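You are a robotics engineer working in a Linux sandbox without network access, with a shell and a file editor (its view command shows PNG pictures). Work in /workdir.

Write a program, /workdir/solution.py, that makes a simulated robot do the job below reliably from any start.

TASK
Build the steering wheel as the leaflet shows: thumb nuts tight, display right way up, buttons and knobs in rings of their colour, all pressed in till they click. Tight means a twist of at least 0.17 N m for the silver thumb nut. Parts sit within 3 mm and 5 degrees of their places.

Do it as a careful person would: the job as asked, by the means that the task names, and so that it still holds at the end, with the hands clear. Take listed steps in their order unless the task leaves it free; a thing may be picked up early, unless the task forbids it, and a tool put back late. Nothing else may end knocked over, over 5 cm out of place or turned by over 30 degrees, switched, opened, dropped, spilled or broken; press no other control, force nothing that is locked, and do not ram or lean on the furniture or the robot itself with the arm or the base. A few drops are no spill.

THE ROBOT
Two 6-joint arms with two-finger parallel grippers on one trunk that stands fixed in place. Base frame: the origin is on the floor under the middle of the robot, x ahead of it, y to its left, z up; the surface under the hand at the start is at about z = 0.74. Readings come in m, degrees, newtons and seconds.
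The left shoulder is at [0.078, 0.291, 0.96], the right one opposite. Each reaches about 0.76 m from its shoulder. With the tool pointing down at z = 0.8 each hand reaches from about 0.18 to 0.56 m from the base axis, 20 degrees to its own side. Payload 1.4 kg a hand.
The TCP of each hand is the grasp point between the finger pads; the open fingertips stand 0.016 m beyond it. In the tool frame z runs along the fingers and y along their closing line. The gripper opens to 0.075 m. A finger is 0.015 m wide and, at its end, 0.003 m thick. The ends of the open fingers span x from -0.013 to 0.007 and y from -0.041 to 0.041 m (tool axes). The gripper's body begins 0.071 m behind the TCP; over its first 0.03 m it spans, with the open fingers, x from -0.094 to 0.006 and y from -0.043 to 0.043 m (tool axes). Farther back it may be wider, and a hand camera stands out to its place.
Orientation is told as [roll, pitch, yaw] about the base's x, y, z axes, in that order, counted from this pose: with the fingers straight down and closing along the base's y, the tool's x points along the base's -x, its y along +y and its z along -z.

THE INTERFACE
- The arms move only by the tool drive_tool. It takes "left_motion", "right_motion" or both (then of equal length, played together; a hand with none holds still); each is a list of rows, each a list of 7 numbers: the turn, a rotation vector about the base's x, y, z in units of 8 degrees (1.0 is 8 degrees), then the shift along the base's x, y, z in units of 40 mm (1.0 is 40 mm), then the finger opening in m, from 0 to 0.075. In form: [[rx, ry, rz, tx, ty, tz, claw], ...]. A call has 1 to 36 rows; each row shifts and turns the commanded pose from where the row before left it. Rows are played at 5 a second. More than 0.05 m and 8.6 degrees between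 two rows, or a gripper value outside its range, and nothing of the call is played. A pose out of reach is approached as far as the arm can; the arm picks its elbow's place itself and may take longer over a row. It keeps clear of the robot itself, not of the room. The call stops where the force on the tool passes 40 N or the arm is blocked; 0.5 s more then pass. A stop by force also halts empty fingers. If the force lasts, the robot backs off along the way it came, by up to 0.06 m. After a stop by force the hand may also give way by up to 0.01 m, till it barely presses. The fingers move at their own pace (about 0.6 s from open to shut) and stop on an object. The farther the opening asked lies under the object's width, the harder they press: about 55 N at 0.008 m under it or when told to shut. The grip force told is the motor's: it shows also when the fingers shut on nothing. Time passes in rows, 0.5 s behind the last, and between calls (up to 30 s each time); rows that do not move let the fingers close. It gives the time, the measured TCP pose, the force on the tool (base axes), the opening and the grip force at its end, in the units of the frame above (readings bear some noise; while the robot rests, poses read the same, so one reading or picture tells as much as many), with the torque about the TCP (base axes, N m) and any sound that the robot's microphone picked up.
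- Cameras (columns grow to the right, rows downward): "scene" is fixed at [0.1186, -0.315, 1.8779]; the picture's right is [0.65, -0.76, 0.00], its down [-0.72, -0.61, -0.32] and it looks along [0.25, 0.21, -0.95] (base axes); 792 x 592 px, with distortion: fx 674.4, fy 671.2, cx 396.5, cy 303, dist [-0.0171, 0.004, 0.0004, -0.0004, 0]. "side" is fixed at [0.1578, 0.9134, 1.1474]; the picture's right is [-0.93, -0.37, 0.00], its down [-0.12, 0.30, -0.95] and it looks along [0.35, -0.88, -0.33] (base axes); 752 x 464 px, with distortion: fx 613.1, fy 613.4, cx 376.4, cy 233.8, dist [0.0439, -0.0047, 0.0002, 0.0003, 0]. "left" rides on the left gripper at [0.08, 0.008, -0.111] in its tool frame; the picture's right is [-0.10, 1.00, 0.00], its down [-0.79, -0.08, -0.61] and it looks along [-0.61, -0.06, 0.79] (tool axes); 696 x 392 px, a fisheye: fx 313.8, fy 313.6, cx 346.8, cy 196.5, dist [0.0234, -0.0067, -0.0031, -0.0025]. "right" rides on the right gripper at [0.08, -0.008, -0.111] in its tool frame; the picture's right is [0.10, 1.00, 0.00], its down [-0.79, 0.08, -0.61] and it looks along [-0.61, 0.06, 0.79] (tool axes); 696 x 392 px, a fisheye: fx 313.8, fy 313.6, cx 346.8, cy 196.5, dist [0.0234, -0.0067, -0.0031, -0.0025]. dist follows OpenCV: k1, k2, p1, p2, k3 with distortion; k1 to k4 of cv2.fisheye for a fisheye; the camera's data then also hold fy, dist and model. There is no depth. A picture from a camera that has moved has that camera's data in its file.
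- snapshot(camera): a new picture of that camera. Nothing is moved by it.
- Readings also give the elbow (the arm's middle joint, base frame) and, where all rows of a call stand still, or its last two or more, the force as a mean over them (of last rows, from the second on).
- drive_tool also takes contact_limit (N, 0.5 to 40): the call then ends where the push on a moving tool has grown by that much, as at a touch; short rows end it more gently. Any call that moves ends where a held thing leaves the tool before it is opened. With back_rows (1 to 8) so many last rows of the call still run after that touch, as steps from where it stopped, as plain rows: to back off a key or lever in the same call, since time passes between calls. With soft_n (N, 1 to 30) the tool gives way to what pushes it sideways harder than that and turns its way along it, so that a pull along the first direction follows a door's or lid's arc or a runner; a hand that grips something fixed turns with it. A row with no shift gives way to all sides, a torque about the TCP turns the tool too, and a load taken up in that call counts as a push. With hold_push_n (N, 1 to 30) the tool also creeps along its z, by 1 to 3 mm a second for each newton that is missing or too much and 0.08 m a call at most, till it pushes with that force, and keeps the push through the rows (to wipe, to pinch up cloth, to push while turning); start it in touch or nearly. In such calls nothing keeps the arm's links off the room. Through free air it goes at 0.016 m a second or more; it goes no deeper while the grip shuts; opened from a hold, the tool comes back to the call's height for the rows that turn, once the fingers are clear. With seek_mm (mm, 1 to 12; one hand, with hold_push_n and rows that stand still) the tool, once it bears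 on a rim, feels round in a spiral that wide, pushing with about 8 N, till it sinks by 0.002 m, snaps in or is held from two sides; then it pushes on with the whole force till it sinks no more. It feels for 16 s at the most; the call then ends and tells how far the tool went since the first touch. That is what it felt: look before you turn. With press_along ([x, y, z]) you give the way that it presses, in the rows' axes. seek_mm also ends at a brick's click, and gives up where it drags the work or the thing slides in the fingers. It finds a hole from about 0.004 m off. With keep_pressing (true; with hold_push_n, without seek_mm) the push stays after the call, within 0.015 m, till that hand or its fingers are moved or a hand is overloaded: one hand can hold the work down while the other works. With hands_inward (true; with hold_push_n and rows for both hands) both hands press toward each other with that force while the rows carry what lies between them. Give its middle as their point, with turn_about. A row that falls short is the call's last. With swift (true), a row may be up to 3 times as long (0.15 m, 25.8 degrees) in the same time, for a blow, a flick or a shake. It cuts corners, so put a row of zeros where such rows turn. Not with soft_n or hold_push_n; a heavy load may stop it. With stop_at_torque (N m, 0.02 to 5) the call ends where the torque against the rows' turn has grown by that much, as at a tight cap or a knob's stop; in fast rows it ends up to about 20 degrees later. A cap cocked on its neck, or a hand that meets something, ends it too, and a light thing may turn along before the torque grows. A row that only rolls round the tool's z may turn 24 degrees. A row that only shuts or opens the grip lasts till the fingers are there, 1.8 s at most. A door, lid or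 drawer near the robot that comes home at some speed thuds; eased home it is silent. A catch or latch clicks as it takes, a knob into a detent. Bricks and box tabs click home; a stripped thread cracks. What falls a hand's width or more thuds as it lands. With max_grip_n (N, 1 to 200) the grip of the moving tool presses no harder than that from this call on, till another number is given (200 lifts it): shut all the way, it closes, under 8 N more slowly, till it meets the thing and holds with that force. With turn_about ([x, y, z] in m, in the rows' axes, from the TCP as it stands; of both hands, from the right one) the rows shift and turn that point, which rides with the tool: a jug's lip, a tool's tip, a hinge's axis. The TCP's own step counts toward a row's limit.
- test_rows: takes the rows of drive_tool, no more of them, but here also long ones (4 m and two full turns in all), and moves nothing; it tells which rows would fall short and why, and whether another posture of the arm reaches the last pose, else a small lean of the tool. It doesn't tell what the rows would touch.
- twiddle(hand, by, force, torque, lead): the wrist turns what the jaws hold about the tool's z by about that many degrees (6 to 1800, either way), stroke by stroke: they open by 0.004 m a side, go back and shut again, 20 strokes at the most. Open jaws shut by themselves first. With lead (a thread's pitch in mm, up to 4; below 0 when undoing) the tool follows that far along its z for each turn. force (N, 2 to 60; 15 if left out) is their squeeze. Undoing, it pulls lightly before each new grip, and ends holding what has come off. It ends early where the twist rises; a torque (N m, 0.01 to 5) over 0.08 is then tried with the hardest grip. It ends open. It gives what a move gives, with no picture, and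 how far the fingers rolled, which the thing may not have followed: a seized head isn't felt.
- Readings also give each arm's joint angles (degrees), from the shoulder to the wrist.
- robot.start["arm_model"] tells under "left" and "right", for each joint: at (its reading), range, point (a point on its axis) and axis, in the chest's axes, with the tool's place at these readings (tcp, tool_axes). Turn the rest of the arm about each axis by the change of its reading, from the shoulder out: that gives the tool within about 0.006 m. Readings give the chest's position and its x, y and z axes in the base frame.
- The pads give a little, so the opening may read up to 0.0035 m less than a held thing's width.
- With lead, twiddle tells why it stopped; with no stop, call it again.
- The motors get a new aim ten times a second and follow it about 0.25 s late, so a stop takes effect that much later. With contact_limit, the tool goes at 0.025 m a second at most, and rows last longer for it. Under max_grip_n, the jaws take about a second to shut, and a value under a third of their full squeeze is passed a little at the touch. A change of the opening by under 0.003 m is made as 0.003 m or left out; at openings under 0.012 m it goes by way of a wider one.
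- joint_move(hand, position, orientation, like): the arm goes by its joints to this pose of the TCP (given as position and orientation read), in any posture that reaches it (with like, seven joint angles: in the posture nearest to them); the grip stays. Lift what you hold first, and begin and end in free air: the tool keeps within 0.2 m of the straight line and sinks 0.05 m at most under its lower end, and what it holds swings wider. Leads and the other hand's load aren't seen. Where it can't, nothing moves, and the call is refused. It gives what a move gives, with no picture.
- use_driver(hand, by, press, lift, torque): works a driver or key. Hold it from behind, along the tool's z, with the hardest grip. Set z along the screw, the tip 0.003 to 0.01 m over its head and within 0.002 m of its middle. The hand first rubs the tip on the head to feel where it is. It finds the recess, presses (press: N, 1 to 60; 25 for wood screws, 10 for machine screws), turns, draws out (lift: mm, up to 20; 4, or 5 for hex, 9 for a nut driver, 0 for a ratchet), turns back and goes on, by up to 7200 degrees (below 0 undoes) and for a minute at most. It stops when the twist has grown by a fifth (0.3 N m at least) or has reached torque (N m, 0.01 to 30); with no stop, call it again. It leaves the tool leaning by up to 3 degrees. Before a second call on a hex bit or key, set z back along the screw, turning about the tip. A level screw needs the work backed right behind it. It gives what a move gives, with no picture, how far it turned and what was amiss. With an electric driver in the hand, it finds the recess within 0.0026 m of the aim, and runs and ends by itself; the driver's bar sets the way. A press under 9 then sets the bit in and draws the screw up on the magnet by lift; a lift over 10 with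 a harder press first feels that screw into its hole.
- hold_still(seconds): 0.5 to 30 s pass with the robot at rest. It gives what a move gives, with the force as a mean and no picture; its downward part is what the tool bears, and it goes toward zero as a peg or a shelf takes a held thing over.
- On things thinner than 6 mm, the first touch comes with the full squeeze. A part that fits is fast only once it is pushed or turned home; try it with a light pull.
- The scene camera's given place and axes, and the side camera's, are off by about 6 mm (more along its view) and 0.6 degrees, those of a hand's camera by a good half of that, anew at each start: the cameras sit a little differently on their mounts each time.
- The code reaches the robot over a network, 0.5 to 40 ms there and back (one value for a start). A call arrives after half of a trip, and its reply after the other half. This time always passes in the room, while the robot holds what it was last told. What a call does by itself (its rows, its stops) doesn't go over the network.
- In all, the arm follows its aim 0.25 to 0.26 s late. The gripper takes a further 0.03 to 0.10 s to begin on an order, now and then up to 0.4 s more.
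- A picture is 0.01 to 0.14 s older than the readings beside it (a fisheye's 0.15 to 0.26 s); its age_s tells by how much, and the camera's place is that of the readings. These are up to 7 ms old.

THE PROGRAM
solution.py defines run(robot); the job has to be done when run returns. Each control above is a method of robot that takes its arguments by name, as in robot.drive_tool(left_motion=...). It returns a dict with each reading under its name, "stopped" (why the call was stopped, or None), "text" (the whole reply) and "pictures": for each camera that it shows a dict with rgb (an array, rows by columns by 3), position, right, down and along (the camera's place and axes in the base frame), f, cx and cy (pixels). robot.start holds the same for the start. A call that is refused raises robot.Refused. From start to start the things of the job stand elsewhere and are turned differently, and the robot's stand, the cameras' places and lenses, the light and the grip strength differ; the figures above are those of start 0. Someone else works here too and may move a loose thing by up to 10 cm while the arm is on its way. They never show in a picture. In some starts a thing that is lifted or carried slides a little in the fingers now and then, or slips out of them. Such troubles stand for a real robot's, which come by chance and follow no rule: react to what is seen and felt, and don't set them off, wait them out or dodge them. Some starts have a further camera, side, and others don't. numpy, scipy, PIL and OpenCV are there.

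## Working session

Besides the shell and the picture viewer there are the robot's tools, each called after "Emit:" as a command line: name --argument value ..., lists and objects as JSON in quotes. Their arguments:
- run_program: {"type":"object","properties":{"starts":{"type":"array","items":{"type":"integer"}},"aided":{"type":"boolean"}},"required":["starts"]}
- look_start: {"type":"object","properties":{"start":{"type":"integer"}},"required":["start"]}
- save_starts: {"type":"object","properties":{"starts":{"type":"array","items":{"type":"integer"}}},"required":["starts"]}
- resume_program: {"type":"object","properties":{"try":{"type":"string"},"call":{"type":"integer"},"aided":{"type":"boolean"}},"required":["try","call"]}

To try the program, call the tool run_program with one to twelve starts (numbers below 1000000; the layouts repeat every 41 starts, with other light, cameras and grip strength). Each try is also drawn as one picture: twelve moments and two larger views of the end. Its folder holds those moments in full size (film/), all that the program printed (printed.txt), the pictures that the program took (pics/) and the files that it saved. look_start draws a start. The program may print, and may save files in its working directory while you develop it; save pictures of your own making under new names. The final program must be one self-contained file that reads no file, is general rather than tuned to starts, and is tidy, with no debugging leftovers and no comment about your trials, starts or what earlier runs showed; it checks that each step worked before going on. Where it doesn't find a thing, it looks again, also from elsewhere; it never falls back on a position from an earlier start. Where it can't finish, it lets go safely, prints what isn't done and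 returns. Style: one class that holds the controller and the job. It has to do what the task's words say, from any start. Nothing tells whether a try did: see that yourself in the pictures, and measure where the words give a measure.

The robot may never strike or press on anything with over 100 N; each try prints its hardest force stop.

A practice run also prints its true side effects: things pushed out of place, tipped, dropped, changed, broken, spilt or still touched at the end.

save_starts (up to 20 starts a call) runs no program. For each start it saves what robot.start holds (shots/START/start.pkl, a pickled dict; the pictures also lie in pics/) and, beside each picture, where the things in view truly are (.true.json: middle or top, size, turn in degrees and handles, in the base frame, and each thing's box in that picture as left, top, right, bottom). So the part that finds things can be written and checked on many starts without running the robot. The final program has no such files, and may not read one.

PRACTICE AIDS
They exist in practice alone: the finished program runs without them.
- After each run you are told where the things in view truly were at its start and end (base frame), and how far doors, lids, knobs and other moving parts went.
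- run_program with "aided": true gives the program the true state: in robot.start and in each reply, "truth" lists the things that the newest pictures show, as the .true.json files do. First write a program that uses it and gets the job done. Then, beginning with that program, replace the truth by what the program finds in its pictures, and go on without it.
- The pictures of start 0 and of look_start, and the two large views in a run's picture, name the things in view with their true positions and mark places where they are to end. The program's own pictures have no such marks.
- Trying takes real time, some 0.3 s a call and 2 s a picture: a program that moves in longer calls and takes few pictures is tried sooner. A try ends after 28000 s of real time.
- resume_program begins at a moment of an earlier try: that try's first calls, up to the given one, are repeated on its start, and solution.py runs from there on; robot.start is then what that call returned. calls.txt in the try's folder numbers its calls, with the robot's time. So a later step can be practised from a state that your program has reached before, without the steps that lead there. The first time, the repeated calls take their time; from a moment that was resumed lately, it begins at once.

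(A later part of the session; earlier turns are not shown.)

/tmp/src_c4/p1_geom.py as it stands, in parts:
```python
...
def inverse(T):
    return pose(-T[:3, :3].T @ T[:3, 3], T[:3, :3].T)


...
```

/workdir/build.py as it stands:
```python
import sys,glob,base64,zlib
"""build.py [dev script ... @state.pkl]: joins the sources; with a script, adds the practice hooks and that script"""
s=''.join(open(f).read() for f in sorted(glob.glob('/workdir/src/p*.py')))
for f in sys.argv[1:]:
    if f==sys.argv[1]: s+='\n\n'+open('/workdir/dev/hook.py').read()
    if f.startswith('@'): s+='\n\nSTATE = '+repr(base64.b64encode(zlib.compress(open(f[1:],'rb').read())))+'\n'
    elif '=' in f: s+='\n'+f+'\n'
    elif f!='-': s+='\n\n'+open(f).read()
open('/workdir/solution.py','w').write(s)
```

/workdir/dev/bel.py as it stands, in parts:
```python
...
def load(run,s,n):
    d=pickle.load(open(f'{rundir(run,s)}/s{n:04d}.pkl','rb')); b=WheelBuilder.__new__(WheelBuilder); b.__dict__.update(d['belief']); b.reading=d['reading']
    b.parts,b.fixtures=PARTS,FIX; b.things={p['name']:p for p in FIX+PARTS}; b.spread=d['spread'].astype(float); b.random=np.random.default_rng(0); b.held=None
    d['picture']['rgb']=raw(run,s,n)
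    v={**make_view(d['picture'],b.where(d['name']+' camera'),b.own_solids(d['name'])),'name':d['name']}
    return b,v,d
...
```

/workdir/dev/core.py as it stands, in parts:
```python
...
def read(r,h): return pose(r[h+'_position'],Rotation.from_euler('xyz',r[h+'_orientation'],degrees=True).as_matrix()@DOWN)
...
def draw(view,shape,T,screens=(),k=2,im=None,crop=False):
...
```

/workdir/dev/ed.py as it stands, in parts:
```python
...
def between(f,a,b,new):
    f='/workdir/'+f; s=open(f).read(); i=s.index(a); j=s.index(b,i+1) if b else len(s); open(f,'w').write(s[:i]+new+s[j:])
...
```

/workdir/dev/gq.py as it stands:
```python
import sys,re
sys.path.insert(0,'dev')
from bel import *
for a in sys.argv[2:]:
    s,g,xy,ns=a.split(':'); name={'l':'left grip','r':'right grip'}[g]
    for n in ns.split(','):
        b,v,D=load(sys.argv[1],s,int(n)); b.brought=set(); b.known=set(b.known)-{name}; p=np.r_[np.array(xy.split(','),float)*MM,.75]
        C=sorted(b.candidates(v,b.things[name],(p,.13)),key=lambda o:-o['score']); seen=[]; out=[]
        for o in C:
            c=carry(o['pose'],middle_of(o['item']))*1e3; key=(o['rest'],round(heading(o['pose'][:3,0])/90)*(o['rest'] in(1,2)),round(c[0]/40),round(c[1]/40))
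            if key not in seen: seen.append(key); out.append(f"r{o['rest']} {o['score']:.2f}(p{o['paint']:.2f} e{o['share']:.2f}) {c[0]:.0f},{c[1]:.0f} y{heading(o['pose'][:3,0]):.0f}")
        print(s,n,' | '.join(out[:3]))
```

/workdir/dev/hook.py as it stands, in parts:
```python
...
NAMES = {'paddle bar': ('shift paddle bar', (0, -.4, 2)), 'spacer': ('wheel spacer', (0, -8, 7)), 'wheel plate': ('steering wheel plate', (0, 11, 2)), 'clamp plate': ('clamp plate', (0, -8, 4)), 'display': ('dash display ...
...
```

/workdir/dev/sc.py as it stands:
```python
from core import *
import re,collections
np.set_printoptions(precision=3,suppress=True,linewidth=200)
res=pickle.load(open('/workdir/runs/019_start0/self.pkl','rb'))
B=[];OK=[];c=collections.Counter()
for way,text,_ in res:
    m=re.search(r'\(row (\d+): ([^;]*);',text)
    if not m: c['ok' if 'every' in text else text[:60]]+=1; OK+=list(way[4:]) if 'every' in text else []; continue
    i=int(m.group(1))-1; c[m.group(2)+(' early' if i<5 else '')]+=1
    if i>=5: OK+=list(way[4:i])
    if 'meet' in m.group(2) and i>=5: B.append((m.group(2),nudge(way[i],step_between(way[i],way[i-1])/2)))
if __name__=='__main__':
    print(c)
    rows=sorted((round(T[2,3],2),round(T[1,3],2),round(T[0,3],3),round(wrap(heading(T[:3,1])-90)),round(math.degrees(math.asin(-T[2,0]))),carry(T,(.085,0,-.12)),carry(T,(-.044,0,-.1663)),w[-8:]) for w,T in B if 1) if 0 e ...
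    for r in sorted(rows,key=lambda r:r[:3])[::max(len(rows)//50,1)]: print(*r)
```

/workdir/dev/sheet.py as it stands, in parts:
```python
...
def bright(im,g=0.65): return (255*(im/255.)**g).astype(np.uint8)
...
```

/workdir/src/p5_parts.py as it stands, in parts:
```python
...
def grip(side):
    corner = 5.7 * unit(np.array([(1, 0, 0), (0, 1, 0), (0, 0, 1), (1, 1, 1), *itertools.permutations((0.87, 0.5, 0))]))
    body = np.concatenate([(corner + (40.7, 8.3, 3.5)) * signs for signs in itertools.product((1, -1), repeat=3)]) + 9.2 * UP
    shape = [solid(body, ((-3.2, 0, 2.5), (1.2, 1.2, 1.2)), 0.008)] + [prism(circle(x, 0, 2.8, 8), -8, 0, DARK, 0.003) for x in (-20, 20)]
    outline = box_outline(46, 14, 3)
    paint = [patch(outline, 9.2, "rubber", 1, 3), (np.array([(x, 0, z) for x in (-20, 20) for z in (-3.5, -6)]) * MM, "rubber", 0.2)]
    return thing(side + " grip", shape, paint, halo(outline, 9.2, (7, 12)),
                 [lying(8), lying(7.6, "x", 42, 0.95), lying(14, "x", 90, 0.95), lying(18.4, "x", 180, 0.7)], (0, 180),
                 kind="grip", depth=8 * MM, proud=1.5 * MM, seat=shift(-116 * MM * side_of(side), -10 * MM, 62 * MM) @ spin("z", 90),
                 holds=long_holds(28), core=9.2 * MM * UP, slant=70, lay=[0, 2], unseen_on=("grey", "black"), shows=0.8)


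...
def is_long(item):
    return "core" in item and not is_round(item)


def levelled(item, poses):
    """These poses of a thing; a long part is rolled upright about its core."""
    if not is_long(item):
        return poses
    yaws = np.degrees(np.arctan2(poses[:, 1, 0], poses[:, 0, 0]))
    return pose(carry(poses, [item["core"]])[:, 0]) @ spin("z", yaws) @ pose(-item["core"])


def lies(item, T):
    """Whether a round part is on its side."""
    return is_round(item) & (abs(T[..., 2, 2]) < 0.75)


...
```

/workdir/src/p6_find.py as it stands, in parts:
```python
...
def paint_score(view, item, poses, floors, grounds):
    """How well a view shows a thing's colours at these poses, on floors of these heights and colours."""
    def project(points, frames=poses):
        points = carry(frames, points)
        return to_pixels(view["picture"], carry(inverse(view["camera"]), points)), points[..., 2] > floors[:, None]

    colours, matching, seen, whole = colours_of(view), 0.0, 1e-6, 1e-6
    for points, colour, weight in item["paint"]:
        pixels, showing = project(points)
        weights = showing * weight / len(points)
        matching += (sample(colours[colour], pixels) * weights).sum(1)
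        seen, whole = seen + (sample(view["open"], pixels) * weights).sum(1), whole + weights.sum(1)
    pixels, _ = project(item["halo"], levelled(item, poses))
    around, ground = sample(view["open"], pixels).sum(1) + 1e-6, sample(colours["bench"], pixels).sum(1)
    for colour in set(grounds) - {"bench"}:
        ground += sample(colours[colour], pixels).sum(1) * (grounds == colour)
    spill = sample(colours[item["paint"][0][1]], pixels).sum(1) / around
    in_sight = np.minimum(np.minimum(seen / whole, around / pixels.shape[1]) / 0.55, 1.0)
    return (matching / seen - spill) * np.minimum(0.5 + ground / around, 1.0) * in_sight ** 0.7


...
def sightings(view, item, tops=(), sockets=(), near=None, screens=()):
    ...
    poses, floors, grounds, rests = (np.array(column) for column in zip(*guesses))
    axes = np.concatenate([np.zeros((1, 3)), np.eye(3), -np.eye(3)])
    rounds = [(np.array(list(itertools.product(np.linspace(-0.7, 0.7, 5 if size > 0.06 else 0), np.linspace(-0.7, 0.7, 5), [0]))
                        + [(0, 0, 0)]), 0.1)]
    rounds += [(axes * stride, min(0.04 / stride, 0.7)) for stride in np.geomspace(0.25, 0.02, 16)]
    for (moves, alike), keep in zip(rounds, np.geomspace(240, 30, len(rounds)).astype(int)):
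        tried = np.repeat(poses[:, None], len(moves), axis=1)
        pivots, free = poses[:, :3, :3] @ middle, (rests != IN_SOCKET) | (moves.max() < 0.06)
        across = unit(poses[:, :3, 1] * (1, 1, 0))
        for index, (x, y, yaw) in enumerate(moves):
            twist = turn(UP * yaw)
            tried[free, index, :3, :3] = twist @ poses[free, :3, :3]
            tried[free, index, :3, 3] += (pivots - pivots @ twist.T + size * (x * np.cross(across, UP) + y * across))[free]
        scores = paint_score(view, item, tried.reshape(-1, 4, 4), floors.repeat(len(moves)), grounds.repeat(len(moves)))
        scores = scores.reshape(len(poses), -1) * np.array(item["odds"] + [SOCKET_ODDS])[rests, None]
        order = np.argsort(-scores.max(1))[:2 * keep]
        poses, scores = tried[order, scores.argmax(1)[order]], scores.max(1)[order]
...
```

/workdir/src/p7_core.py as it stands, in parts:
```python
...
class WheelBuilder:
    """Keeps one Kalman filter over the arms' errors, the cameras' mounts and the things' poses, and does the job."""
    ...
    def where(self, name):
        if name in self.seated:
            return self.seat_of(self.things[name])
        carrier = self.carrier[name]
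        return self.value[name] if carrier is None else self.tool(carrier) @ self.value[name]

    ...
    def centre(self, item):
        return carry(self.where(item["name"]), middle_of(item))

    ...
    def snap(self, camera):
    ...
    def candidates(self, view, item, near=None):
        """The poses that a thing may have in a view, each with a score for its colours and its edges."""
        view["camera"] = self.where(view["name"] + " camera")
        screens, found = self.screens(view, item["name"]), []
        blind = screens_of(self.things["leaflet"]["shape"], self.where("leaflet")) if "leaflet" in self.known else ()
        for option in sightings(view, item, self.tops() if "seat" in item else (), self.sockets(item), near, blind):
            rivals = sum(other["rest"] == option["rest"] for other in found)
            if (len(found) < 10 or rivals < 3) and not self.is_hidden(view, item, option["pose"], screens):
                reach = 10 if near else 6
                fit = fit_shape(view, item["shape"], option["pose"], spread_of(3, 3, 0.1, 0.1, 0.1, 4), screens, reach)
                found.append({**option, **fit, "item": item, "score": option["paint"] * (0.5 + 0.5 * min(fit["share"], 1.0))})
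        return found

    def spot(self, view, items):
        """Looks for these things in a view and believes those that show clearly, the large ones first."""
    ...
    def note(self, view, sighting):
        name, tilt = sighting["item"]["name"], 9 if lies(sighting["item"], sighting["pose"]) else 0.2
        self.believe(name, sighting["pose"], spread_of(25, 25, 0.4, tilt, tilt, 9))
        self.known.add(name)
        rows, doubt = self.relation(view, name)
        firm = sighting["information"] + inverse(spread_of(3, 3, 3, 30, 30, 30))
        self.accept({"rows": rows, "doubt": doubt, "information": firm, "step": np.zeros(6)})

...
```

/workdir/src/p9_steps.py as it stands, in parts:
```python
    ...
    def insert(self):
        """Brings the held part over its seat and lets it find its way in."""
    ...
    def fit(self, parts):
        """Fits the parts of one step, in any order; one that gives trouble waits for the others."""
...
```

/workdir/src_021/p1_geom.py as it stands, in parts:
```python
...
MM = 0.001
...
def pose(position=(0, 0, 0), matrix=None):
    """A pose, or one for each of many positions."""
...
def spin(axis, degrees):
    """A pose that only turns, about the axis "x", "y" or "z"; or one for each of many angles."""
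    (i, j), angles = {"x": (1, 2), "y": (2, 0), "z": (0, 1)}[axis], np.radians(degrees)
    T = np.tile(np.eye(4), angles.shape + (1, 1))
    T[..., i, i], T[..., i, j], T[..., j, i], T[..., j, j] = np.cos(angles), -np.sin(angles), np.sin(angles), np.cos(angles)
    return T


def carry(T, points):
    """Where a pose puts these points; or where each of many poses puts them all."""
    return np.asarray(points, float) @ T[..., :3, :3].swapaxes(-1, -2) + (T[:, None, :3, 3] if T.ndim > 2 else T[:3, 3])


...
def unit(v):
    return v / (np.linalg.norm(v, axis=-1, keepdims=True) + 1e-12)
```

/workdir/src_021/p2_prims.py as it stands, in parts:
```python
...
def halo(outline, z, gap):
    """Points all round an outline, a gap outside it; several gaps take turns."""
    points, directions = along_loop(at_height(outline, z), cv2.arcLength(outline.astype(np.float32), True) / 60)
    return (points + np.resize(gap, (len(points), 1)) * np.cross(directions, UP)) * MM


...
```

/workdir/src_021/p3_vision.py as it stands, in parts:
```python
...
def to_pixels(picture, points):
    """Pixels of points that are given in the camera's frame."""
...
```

```bash
cd /workdir && python - <<'E'
import sys; sys.path.insert(0,'dev'); from ed import *
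sub(P6,"across = unit(poses[:, :3, 1] * (1, 1, 0))","across = unit((poses[:, :3, 1] - poses[:, :3, 2] / 100) * (1, 1, 0))")
sub(P5,"halo(outline, 9.2, (7, 12))","halo(outline, 9.2, 7)")
E
python dev/gq.py 021 68:r:256,-184:1006,1008,1011,1015,1021,1026,1034 ; grep -n "grip" runs/021_start81/log.txt | grep spot | cut -c1-110 | head -8;  grep -n "grip" runs/021_start50/log.txt | grep spot | cut -c1-110 | head -8; grep -n "grip" runs/021_start41/log.txt | grep spot | cut -c1-110 | head
```

```text
68 1006 r2 0.78(p0.83 e0.90) 256,-183 y-143 | r0 0.77(p0.85 e0.79) 254,-186 y37 | r1 0.75(p0.81 e0.85) 255,-183 y37
68 1008 r2 0.62(p0.69 e0.81) 254,-183 y-143 | r0 0.60(p0.72 e0.66) 255,-181 y37 | r1 0.59(p0.68 e0.75) 255,-182 y-143
68 1011 r2 0.69(p0.73 e0.87) 260,-188 y-143 | r1 0.64(p0.71 e0.80) 260,-188 y-143 | r2 0.55(p0.73 e0.51) 260,-188 y37
68 1015 r0 0.44(p0.46 e0.92) 257,-189 y-143 | r1 0.43(p0.57 e0.52) 262,-196 y38 | r2 0.43(p0.51 e0.67) 258,-191 y38
68 1021 r2 0.79(p0.81 e0.93) 255,-183 y-143 | r0 0.74(p0.83 e0.78) 254,-185 y37 | r1 0.71(p0.78 e0.81) 254,-183 y37
68 1026 r2 0.68(p0.73 e0.88) 260,-186 y-143 | r0 0.66(p0.74 e0.78) 259,-186 y37 | r1 0.64(p0.71 e0.80) 260,-186 y-143
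68 1034 r2 0.79(p0.82 e0.92) 255,-183 y-143 | r0 0.74(p0.84 e0.75) 253,-185 y37 | r1 0.74(p0.80 e0.84) 254,-183 y37
15:[3]    spot s left grip 0.90 p0.91 e1.00 r0 [ 697 -156  748  139    0] 
16:[3]    spot s right grip 0.90 p0.91 e0.98 r0 [695 -28 748 168   0] 
50:[17]    spot r left grip 0.76 p0.80 e0.91 r1 [ 697 -154  748  -42   42] 
70:[30]    spot r left grip 0.43 p0.75 e0.16 r1 [ 714 -146  748  -29   42] 
73:[32]    spot r left grip 0.86 p0.87 e0.96 r0 [ 572 -124  755   90    0] 
76:[34]    spot r left grip 0.77 p0.85 e0.82 r0 [ 702 -148  748  -31    0] 
89:[41]    spot r left grip 0.82 p0.88 e0.87 r0 [ 581 -124  755   90    0] 
92:[43]    spot r left grip 0.69 p0.69 e0.99 r0 [609 -61 748 -15   0] 
18:[3]    spot s left grip 0.83 p0.86 e0.93 r0 [ 783 -477  748  -98    0] 
25:[3]    spot s right grip 0.48 p0.53 e0.82 r0 [ 708 -718  748 -180    0] 
48:[17]    spot r left grip 0.77 p0.84 e0.82 r1 [ 798 -491  748  -97   42] 
50:[19]    spot r left grip 0.66 p0.80 e0.64 r1 [ 827 -490  748 -109   42] 
61:[24]    spot r left grip 0.58 p0.77 e0.51 r1 [ 814 -492  748 -107   42] 
63:[26]    spot r left grip 0.55 p0.57 e0.91 r1 [ 818 -489  748   72   42] 
72:[29]    spot r left grip 0.71 p0.81 e0.74 r1 [ 818 -493  748 -106   42] 
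83:[34]    spot r left grip 0.43 p0.75 e0.16 r1 [ 810 -493  748 -112   42] 
15:[3]    spot s left grip 0.90 p0.90 e1.00 r0 [ 665 -391  748  -49    0] 
17:[3]    spot s right grip 0.88 p0.88 e0.99 r0 [ 613 -138  748  -97    0] 
1279:[817]    spot r left grip 0.79 p0.82 e0.93 r1 [ 647 -397  748  -50   42] 
1282:[819]    spot r left grip 0.82 p0.83 e0.97 r0 [ 640 -403  748  129    0] 
1339:[855]    spot r right grip 0.62 p0.64 e0.93 r0 [ 591 -146  748  -98    0] 
1342:[857]    spot r right grip 0.65 p0.75 e0.74 r0 [ 470 -146  810    0    0] 
1357:[866]    spot r right grip 0.72 p0.72 e0.98 r0 [ 591 -146  748  -99    0] 
1360:[868]    spot r right grip 0.66 p0.75 e0.75 r0 [ 470 -147  810    1    0] 
1365:[872]    spot r right grip 0.48 p0.55 e0.73 r0 [ 588 -175  748   81    0] 
1380:[881]    spot r right grip 0.60 p0.62 e0.92 r0 [ 591 -146  748  -99    0] 
```

```bash
cd /workdir && python - <<'E'
import sys; sys.path.insert(0,'dev'); from ed import *
sub(P7,'''found.append({**option, **fit, "item": item, "score": option["paint"] * (0.5 + 0.5 * min(fit["share"], 1.0))})''','''edges = (0.5 + 0.5 * min(fit["share"], 1.0)) ** (1 + is_long(item))
                found.append({**option, **fit, "item": item, "score": option["paint"] * edges})''')
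E
python dev/gq.py 021 68:r:256,-184:1006,1008,1015,1026 81:l:697,-156:17,19,34 50:l:783,-477:17,19,24,26 41:r:591,-146:855,857,866,868,881 41:l:645,-400:817,819; cat dev/sc3.py | head -40
```

```text
68 1006 r2 0.74(p0.83 e0.90) 256,-183 y-143 | r1 0.69(p0.81 e0.85) 255,-183 y37 | r0 0.69(p0.85 e0.79) 254,-186 y37
68 1008 r2 0.56(p0.69 e0.81) 254,-183 y-143 | r1 0.52(p0.68 e0.75) 255,-182 y-143 | r0 0.50(p0.72 e0.66) 255,-181 y37
68 1015 r0 0.42(p0.46 e0.92) 257,-189 y-143 | r1 0.42(p0.44 e0.96) 258,-191 y-143 | r2 0.36(p0.51 e0.67) 258,-191 y38
68 1026 r2 0.64(p0.73 e0.88) 260,-186 y-143 | r0 0.58(p0.74 e0.78) 259,-186 y37 | r1 0.57(p0.71 e0.80) 260,-186 y-143
81 17 r0 0.54(p0.60 e0.90) 696,-163 y140 | r2 0.47(p0.54 e0.87) 698,-160 y-41 | r1 0.41(p0.46 e0.90) 698,-161 y-41
81 19 r1 0.40(p0.46 e0.86) 702,-159 y-42 | r0 0.40(p0.55 e0.70) 705,-164 y-41 | r2 0.38(p0.48 e0.77) 709,-165 y-41
81 34 r0 0.69(p0.86 e0.79) 702,-150 y149 | r1 0.63(p0.76 e0.82) 710,-152 y149 | r1 0.56(p0.76 e0.71) 704,-148 y-31
50 17 r0 0.52(p0.58 e0.89) 787,-487 y-96 | r1 0.39(p0.54 e0.69) 793,-488 y84 | r2 0.26(p0.51 e0.43) 790,-360 y25
50 19 r3 0.26(p0.35 e0.72) 838,-496 y-108 | r0 0.22(p0.46 e0.39) 818,-525 y-32 | r0 0.22(p0.41 e0.47) 831,-529 y155
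50 24 r2 0.28(p0.49 e0.53) 796,-354 y27 | r1 0.20(p0.42 e0.40) 835,-458 y-170 | r0 0.20(p0.45 e0.33) 821,-458 y10
50 26 r0 0.26(p0.43 e0.57) 835,-537 y150 | r0 0.24(p0.47 e0.43) 839,-461 y-18 | r1 0.23(p0.41 e0.51) 859,-470 y160
41 855 r0 0.61(p0.67 e0.92) 590,-147 y82 | r1 0.51(p0.60 e0.84) 593,-145 y-98 | r1 0.44(p0.60 e0.72) 593,-143 y82
41 857 
41 866 r0 0.72(p0.73 e0.98) 590,-147 y-98 | r1 0.59(p0.64 e0.92) 592,-146 y-98 | r1 0.54(p0.69 e0.76) 595,-144 y82
41 868 r1 0.22(p0.44 e0.43) 600,-174 y74
41 881 r0 0.59(p0.65 e0.90) 590,-158 y80 | r1 0.48(p0.58 e0.81) 592,-158 y-100 | r1 0.44(p0.59 e0.72) 593,-154 y80
41 817 r0 0.57(p0.61 e0.94) 642,-404 y130 | r2 0.47(p0.52 e0.89) 645,-402 y-50 | r1 0.37(p0.39 e0.93) 644,-402 y-50
41 819 r0 0.81(p0.83 e0.97) 643,-406 y129 | r1 0.63(p0.78 e0.79) 646,-411 y-51 | r1 0.62(p0.78 e0.79) 645,-409 y129
from sc import *
from scipy.optimize import least_squares
Bp=np.array([T for _,T in B]); Op=np.array(OK)[::3]
f,bd=gripper_points(.04); P=np.concatenate([f,bd])
W=lambda X:np.einsum('nij,mj->nmi',X[:,:3,:3],P)+X[:,None,:3,3]
WB,WO=W(Bp),W(Op)
def gap(X,x1,z1,x2,z2,x3):
    x,y,z=X[...,0],X[...,1],X[...,2]
    return np.minimum.reduce([np.maximum(x-x1,z-z1),np.maximum.reduce([x-x2,z-z2,abs(y-.3)-.09]),np.maximum(x-x3,abs(y)-.06)]).min(1)
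for par in [(.13,.91,0,0,0),(.15,.92,.14,1.03,.06),(.16,.93,.14,1.03,.06),(.16,.94,.14,1.05,.06),(.165,.95,.14,1.05,.06)]:
    d=gap(WB,*par); print(par,np.percentile(d,[0,10,25,50,75,90,95,100]),(gap(WO,*par)<0).mean())
d=gap(WB,.16,.93,.14,1.03,.06)
for i in np.argsort(-d)[:12]:
    T=Bp[i]; print('%.3f'%d[i],T[:3,3],round(wrap(heading(T[:3,1])-90)),round(math.degrees(math.asin(-T[2,0]))),np.degrees(arm_angles('left',T)).round(),P[WB[i][:,0].argmin()]*1e3,WB[i][WB[i][:,0].argmin()])
print()
for i in np.argsort(d)[:8]:
    T=Bp[i]; print('%.3f'%d[i],T[:3,3],round(wrap(heading(T[:3,1])-90)),round(math.degrees(math.asin(-T[2,0]))),np.degrees(arm_angles('left',T)).round(),P[WB[i][:,0].argmin()]*1e3,WB[i][WB[i][:,0].argmin()])
print('dense')
more=[(x,y,z) for x in (-94,12) for y in (-45,0,45) for z in (-80,)]+[(x,y,z) for x in (-80,-44,-10) for y in (-32,32) for z in (-130,-160)]+[(7,y,z) for y in (-25,25) for z in (-46,-30)]
P=np.concatenate([f,bd,np.array(more)*MM]); WB,WO=W(Bp),W(Op)
def gap2(X,x1,z1,r2,z2,r3):
    x,y,z=X[...,0],X[...,1],X[...,2]
    return np.stack([np.maximum(x-x1,z-z1).min(1),np.maximum(np.hypot(x-.06,y-.3)-r2,z-z2).min(1),(np.hypot(x,y)-r3).min(1)],1)
for par in [(.165,z1,r2,z2,.05) for z1 in (.85,.86,.87,.88,.9) for r2,z2 in ((.07,1.0),(.09,1.0))]:
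    d=gap2(WB,*par).min(1); print(par,np.percentile(d,[0,10,25,50,75,90,95,100]),'%.2f'%(gap2(WO,*par).min(1)<0).mean())
D=gap2(WB,.165,.87,.08,1.0,.05); d=D.min(1)
for i in np.argsort(-d)[:10]:
    T=Bp[i]; print(D[i],T[:3,3],round(wrap(heading(T[:3,1])-90)),round(math.degrees(math.asin(-T[2,0]))),np.degrees(arm_angles('left',T)).round(),P[WB[i][:,0].argmin()]*1e3,WB[i][WB[i][:,0].argmin()])
```

```bash
cd /workdir && python - <<'E'
import sys; sys.path.insert(0,'dev'); from ed import *
between(P5,'def levelled(item, poses):','def lies(item, T):','''def facing(item, poses, eye):
    """These poses of a thing; a long part is rolled about its core to face the eye."""
    if not is_long(item):
        return poses
    _, y, z = (np.einsum("ij,ijk->ik", eye - poses[:, :3, 3], poses[:, :3, :3]) - item["core"]).T
    return poses @ pose(item["core"]) @ spin("x", np.degrees(np.arctan2(-y, z))) @ pose(-item["core"])


''')
sub(P6,'levelled(item, poses))','facing(item, poses, view["camera"][:3, 3]))')
E
grep -n "def facing" -A12 src/p5_parts.py | tail -5
python dev/gq.py 021 68:r:256,-184:1006,1008,1015,1026 81:l:697,-156:17,19,34 50:l:783,-477:17,19,24,26 41:r:591,-146:855,857,866,868,881 41:l:645,-400:817,819; cat dev/smoke.py | head -70
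```

```text
322-def lies(item, T):
323-    """Whether a round part is on its side."""
324-    return is_round(item) & (abs(T[..., 2, 2]) < 0.75)
325-
326-
68 1006 r2 0.76(p0.85 e0.90) 256,-183 y-143 | r1 0.71(p0.83 e0.85) 255,-183 y37 | r0 0.70(p0.87 e0.79) 254,-186 y37
68 1008 r2 0.55(p0.68 e0.81) 254,-183 y-143 | r1 0.51(p0.67 e0.75) 255,-182 y-143 | r0 0.49(p0.70 e0.67) 255,-181 y-143
68 1015 r2 0.87(p0.88 e0.99) 259,-191 y-143 | r0 0.83(p0.91 e0.91) 257,-189 y-143 | r1 0.83(p0.86 e0.96) 258,-191 y-142
68 1026 r2 0.66(p0.75 e0.88) 260,-186 y-143 | r1 0.58(p0.72 e0.79) 260,-186 y-143 | r0 0.43(p0.67 e0.61) 275,-173 y-143
81 17 r0 0.81(p0.89 e0.91) 696,-163 y140 | r2 0.76(p0.86 e0.87) 698,-160 y-41 | r1 0.75(p0.83 e0.91) 698,-161 y-41
81 19 r0 0.84(p0.85 e0.99) 699,-159 y139 | r1 0.69(p0.80 e0.86) 703,-160 y-42 | r2 0.66(p0.83 e0.78) 704,-161 y-42
81 34 r0 0.70(p0.94 e0.73) 703,-151 y147 | r1 0.67(p0.86 e0.77) 702,-158 y129 | r1 0.63(p0.84 e0.73) 704,-149 y-31
50 17 r0 0.83(p0.93 e0.89) 787,-487 y-96 | r1 0.74(p0.90 e0.82) 792,-490 y-97 | r2 0.74(p0.89 e0.82) 793,-490 y-98
50 19 r0 0.63(p0.91 e0.67) 819,-488 y-107 | r1 0.54(p0.84 e0.60) 820,-489 y72 | r1 0.54(p0.85 e0.59) 821,-488 y-112
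50 24 r3 0.64(p0.67 e0.95) 824,-490 y74 | r0 0.57(p0.88 e0.61) 802,-487 y73 | r2 0.52(p0.77 e0.65) 809,-490 y-105
50 26 r1 0.70(p0.86 e0.82) 827,-491 y-107 | r2 0.66(p0.80 e0.81) 828,-491 y-107 | r0 0.61(p0.88 e0.67) 825,-492 y-108
41 855 r0 0.62(p0.68 e0.92) 590,-147 y82 | r1 0.50(p0.63 e0.79) 591,-143 y-98 | r1 0.47(p0.63 e0.72) 593,-143 y82
41 857 
41 866 r0 0.72(p0.74 e0.98) 590,-147 y82 | r1 0.61(p0.66 e0.92) 592,-146 y-98 | r1 0.56(p0.73 e0.76) 595,-144 y82
41 868 
41 881 r0 0.61(p0.67 e0.92) 590,-158 y-99 | r1 0.48(p0.61 e0.78) 591,-155 y-99 | r1 0.46(p0.62 e0.72) 593,-154 y80
41 817 r0 0.89(p0.94 e0.94) 642,-404 y130 | r1 0.81(p0.87 e0.93) 644,-402 y-50 | r2 0.81(p0.90 e0.90) 645,-402 y-50
41 819 r0 0.81(p0.83 e0.97) 643,-406 y129 | r1 0.63(p0.78 e0.79) 646,-411 y-51 | r1 0.62(p0.78 e0.79) 645,-409 y129
"""runs the job against a perfect stand-in robot without pictures"""
import sys,os,pickle,glob,json,time
os.makedirs('/tmp/smoke',exist_ok=True); os.chdir('/tmp/smoke')
exec(compile(''.join(open(f).read() for f in sorted(glob.glob('/workdir/src/p*.py')))+'\n'+open('/workdir/dev/hook.py').read(),'src','exec'))
PICS=False
def truth(s):
    seen={}
    for f in sorted(glob.glob(f'/workdir/shots/{s}/pics/*.true.json')):
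        d=json.load(open(f))
        for t in (d if isinstance(d,list) else d['things']): seen[(t['name'],tuple(t['centre']))]=t
    return list(seen.values())
class Fake:
    class Refused(Exception): pass
    def __init__(s,st): s.start=st; s.T={h:told_tool(st,h) for h in HANDS}; s.w={h:.075 for h in HANDS}; s.t=0; s.b=None; s.n=0; s.worst=9
    def drive_tool(s,**k):
        h='left' if 'left_motion' in k else 'right'; m=3 if k.get('swift') else 1; r={'stopped':None}
        assert 1<=len(k[h+'_motion'])<=36
        for row in k[h+'_motion']:
            row=np.array(row); assert np.linalg.norm(row[:3])*8<8.6*m and np.linalg.norm(row[3:6])*.04<.05*m and 0<=row[6]<=.075,row
            s.T[h]=nudge(s.T[h],np.r_[row[3:6]*.04,np.radians(row[:3]*8)]); s.w[h]=row[6]; s.t+=.2
            if joint_room(arm_angles(h,s.T[h]))<-1: say('BEYOND',np.degrees(arm_angles(h,s.T[h])))
        s.t+=.5
        if len(k[h+'_motion'])==3 and not np.any(np.abs(k[h+'_motion'][2][:6])>1e-9) and s.b.pressing: r['heard']='snap'
        for g in HANDS:
            r[g+'_position']=s.T[g][:3,3]; r[g+'_orientation']=Rotation.from_matrix((s.T[g]@TOOL_DOWN)[:3,:3]).as_euler('xyz',degrees=True)
            r[g+'_grip_width']=(.021 if .012<s.w[g]<.02 else s.w[g]) if s.w[g]>0 else s.want; r[g+'_gripper_force']=24; r[g+'_contact_force']=[0,0,0]; r[g+'_torque']=[0,0,.5*(0<s.w[g]<.016)]
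        r['time']=s.t; s.last=r; return r
    def hold_still(s,seconds): return {k:v for k,v in s.last.items() if k!='heard'}
def world(s,yaw0=180):
    st=pickle.load(open(f'/workdir/shots/{s}/start.pkl','rb')); f=Fake(st); f.want=.02; b=WheelBuilder(f); out,b.bare=pickle.load(open(f'/workdir/dev/worlds/world{s}.pkl','rb')); L=truth(s)
    if 'jig' not in out:
        J={0:(.487,-.043),8:(.44,-.11),12:(.49,-.05),20:(.44,-.14),21:(.44,-.04),24:(.44,.0),33:(.49,-.1),37:(.44,-.1),34:(.49,0)}[s]; out['jig']=shift(*J,TABLE)@spin('z',-90)
    for n,d in (('rack',shift(0,-.198)),('tray',shift(.31,.01)),('leaflet',shift(0,.195)@b.fixtures[3]['rests'][0])): out.setdefault(n,out['jig']@d)
    for p in b.parts:
        n=p['name']
        if n not in NAMES: continue
        t=[t for t in L if t['name']==NAMES[n][0]][int(n[-1])-1 if 'nut' in n else 0]
        if t['tilt']>30: out[n]=pose(t['centre'])@spin('z',t['yaw']+yaw0)@spin('y',t['tilt'])@shift(z=-.0005)
        else: out[n]=pose(t['centre'])@spin('z',t['yaw'])@pose(-np.array(NAMES[n][1])*MM)
    b.known=set(out)
    for n,P in out.items(): b.believe(n,P,spread_of(1,1,1,1,1,1))
    b.snap=lambda c:{'name':c}; b.observe=lambda *a,**k:True; b.measure=lambda *a,**k:{'merit':1.0}
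    b.inspect=lambda h,p:b.look_at(h,b.centre(p)); b.search=lambda items:None
    b.seen_at_seat=lambda *a:np.zeros(6); b.height_over_seat=lambda:0.0
    pick=b.pick
    def pick2(p,w):
        f.want=(w['widths'] if 'lying' in w else p['holds']['widths'][0] if not is_round(p) or abs(w['poses'][2,1])<.6 else w['widths'])-.001; pick(p,w)
    b.pick=pick2; f.b=b; b.pressing=False; press=b.press
    def press2(h,m): b.pressing=True; press(h,m); b.pressing=False
    b.press=press2
    return b
if __name__=='__main__':
    for s in sys.argv[1:]:
        _log=open(f'log{s}.txt','w'); _state['fails']={}; t=time.time(); b=world(int(s)); b.run(); print(s,'robot time %.0f'%b.reading['time'],'calls',_state['calls'],'cpu %.0f'%(time.time()-t),flush=True)
```

```bash
cd /workdir && grep -l "worlds" dev/*.py; cat dev/sheet.py | head -20; cat $(grep -l "world{s}.pkl','wb'" dev/*.py | head -1)
```

```text
dev/smoke.py
import pickle,sys,cv2,numpy as np
def sheet(ims,cols,out,scale=1,labels=None):
    h=max(i.shape[0] for i in ims); w=max(i.shape[1] for i in ims); rows=(len(ims)+cols-1)//cols
    S=np.zeros((rows*h,cols*w,3),np.uint8)
    for k,i in enumerate(ims): S[k//cols*h:k//cols*h+i.shape[0],k%cols*w:k%cols*w+i.shape[1]]=i
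    S=cv2.resize(S,None,fx=scale,fy=scale,interpolation=cv2.INTER_CUBIC if scale>1 else cv2.INTER_AREA)[:,:,::-1].copy()
    for k in range(len(ims)): cv2.putText(S,str(labels[k] if labels else k),(int(k%cols*w*scale)+3,int(k//cols*h*scale)+16),0,0.55,(0,255,255),1,cv2.LINE_AA)
    cv2.imwrite(out,S)
def bright(im,g=0.65): return (255*(im/255.)**g).astype(np.uint8)
if __name__=='__main__':
    L=pickle.load(open(sys.argv[1]+'/log.pkl','rb')); I=[i for i,l in enumerate(L) if l['tag']==sys.argv[2]]
    sheet([bright(L[i]['pic']['rgb'],0.8) for i in I],int(sys.argv[3]),'/workdir/v/a.png',float(sys.argv[4]),I)
```

```bash
cd /workdir && for d in runs/02[01]_*; do echo $d $(stat -c %y $d/log.txt | cut -c6-19) $(ls -tr $d/s0*.pkl | head -1 | xargs stat -c %y | cut -c6-19) $(tail -1 $d/log.txt | cut -c1-40); done
cat > dev/scan.py <<'E'
import sys,os,json,time
sys.path.insert(0,'/workdir/dev')
from core import *
exec(open('/workdir/dev/hook.py').read().split("NAMES = ")[1].split("def show")[0].join(["NAMES = ",""]))
def truth(s):
    seen={}
    for f in sorted(glob.glob(f'/workdir/shots/{s}/pics/*.true.json')):
        d=json.load(open(f))
        for t in (d if isinstance(d,list) else d['things']): seen[(t['name'],tuple(t['centre']))]=t
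    return list(seen.values())
for s in sys.argv[1:]:
    st=pickle.load(open(f'/workdir/shots/{s}/start.pkl','rb'))
    class R:
        start=st
        def snapshot(self,camera): return st
    b=WheelBuilder(R()); v=b.snap('scene'); sc={}; note=b.note
    def n2(view,o): sc[o['item']['name']]=(o['score'],o['rest']); note(view,o)
    b.note=n2; t=time.time(); b.spot(v,b.fixtures+b.parts); L=truth(s); bad=[]
    for p in b.parts:
        n=p['name']
        if n in NAMES and n in b.known:
            P=carry(b.where(n),np.array(NAMES[n][1])*MM); d=min([np.linalg.norm(P-t['centre']) for t in L if t['name']==NAMES[n][0]],default=0)
            if d>.035: bad.append(f'{n} {d*1e3:.0f} {sc[n][0]:.2f}')
    print(s,'%.0fs'%(time.time()-t),'missing',[n for n in b.things if n not in b.known],'BAD',bad,[(round(sc[n][0],2),int(sc[n][1])) for n in ('left grip','right grip') if n in sc],flush=True)
    im=cv2.resize(bright(v['picture']['rgb'],.8),None,fx=2,fy=2,interpolation=cv2.INTER_CUBIC); cs=[]
    for n in ('left grip','right grip'):
        if n in b.known:
            v['camera']=b.where('scene camera'); i2=draw(v,b.things[n]['shape'],b.where(n),im=im.copy()); c=to_pixels(v['picture'],carry(inverse(v['camera']),b.centre(b.things[n])))*2
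            cs.append(cv2.getRectSubPix(i2,(130,130),tuple(map(float,c))))
        else: cs.append(np.zeros((130,130,3),np.uint8))
    cv2.imwrite(f'/tmp/scan{int(s):02d}.png',np.hstack(cs)[:,:,::-1])
E
(python dev/smoke.py 9 > /tmp/sm.txt 2>&1 &) ; python dev/scan.py 9 24 29; sleep 30; cat /tmp/sm.txt
```

```text
runs/020_start11 12-28 11:59:41 12-28 11:54:28 [163] d l n20 t341 F [ 0.7 0. -0.
runs/020_start13 12-28 11:57:26 12-28 11:54:04 [101] d r n13 t189 F [ 1. -0.6 0.
runs/020_start16 12-28 11:59:53 12-28 11:54:24 [170] d r n17 t342 F [ 0.5 -0.6 0.
runs/020_start2 12-28 11:58:50 12-28 11:54:50 [114] d r n19 t232 F [ 0.5 -1.5 0.
runs/020_start24 12-28 11:57:48 12-28 11:54:46 [91] d r n25 t183 F [ 0.6 -0.5 0.6
runs/020_start26 12-28 11:59:28 12-28 11:54:52 [121] d r n21 t250 F [ 0.9 -1.4 -0.
runs/020_start27 12-28 11:58:44 12-28 11:54:48 [132] d r n21 t242 F [ 0.1 -1. 0.
runs/020_start35 12-28 11:58:59 12-28 11:54:06 [161] d r n20 t302 F [ 1.2 -0.1 -1.
runs/020_start4 12-28 11:59:28 12-28 11:54:27 [165] d r n18 t316 F [ 0.2 0.2 -0.
runs/020_start40 12-28 12:00:33 12-28 11:54:27 [171] d r n20 t322 F [ 0.8 -0.7 0.
runs/020_start8 12-28 11:58:54 12-28 11:54:06 [138] d r n11 t286 F [ 0. 1.4 -0.
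runs/020_start9 12-28 11:57:39 12-28 11:54:05 [114] d r n12 t216 F [ 0.9 -0.3 -0.
runs/021_start41 12-28 13:18:49 12-28 12:31:51 [941] END t1953
runs/021_start42 12-28 12:39:38 12-28 12:31:30 [188] END t353
runs/021_start43 12-28 14:18:10 12-28 12:32:19 [1460] END t3081
runs/021_start44 12-28 13:43:06 12-28 12:32:18 [1272] END t2593
runs/021_start49 12-28 12:37:18 12-28 12:31:57 [130] END t253
runs/021_start50 12-28 13:09:27 12-28 12:31:31 [816] END t1646
runs/021_start54 12-28 12:44:03 12-28 12:31:31
runs/021_start65 12-28 12:40:41 12-28 12:31:32 [250] END t480
runs/021_start67 12-28 13:52:13 12-28 12:32:22 [1269] END t2762
runs/021_start68 12-28 13:15:21 12-28 12:31:57 [1052] END t2158
runs/021_start80 12-28 12:36:18 12-28 12:31:56 [115] END t220
runs/021_start81 12-28 14:14:44 12-28 12:32:22 [1521] END t3418
9 6s missing ['leaflet', 'wheel plate'] BAD [] [(np.float64(0.75), 0), (np.float64(0.58), 0)]
24 5s missing ['jig', 'rack', 'paddle bar', 'wheel plate', 'thumb nut 2', 'thumb nut 3', 'white button', 'blue button', 'orange button', 'red button', 'right grip'] BAD [] [(np.float64(0.41), 1)]
29 5s missing ['paddle bar', 'green button', 'right grip'] BAD [] [(np.float64(0.86), 0)]
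Trouble: no hand reaches the right grip.
Trouble: no hand reaches the right grip.
Trouble: no hand reaches the right grip.
Trouble: no hand reaches the right grip.
GIVE UP right grip
The steering wheel is built.
9 robot time 1163 calls 471 cpu 36
```

```bash
cd /workdir && python build.py - MAXFAIL=3 && python -c "import ast;ast.parse(open('solution.py').read())" && (OMP_NUM_THREADS=1 nohup python dev/scan.py $(seq 0 40) > /tmp/scan.txt 2>&1 &)
```

```text
(no output)
```

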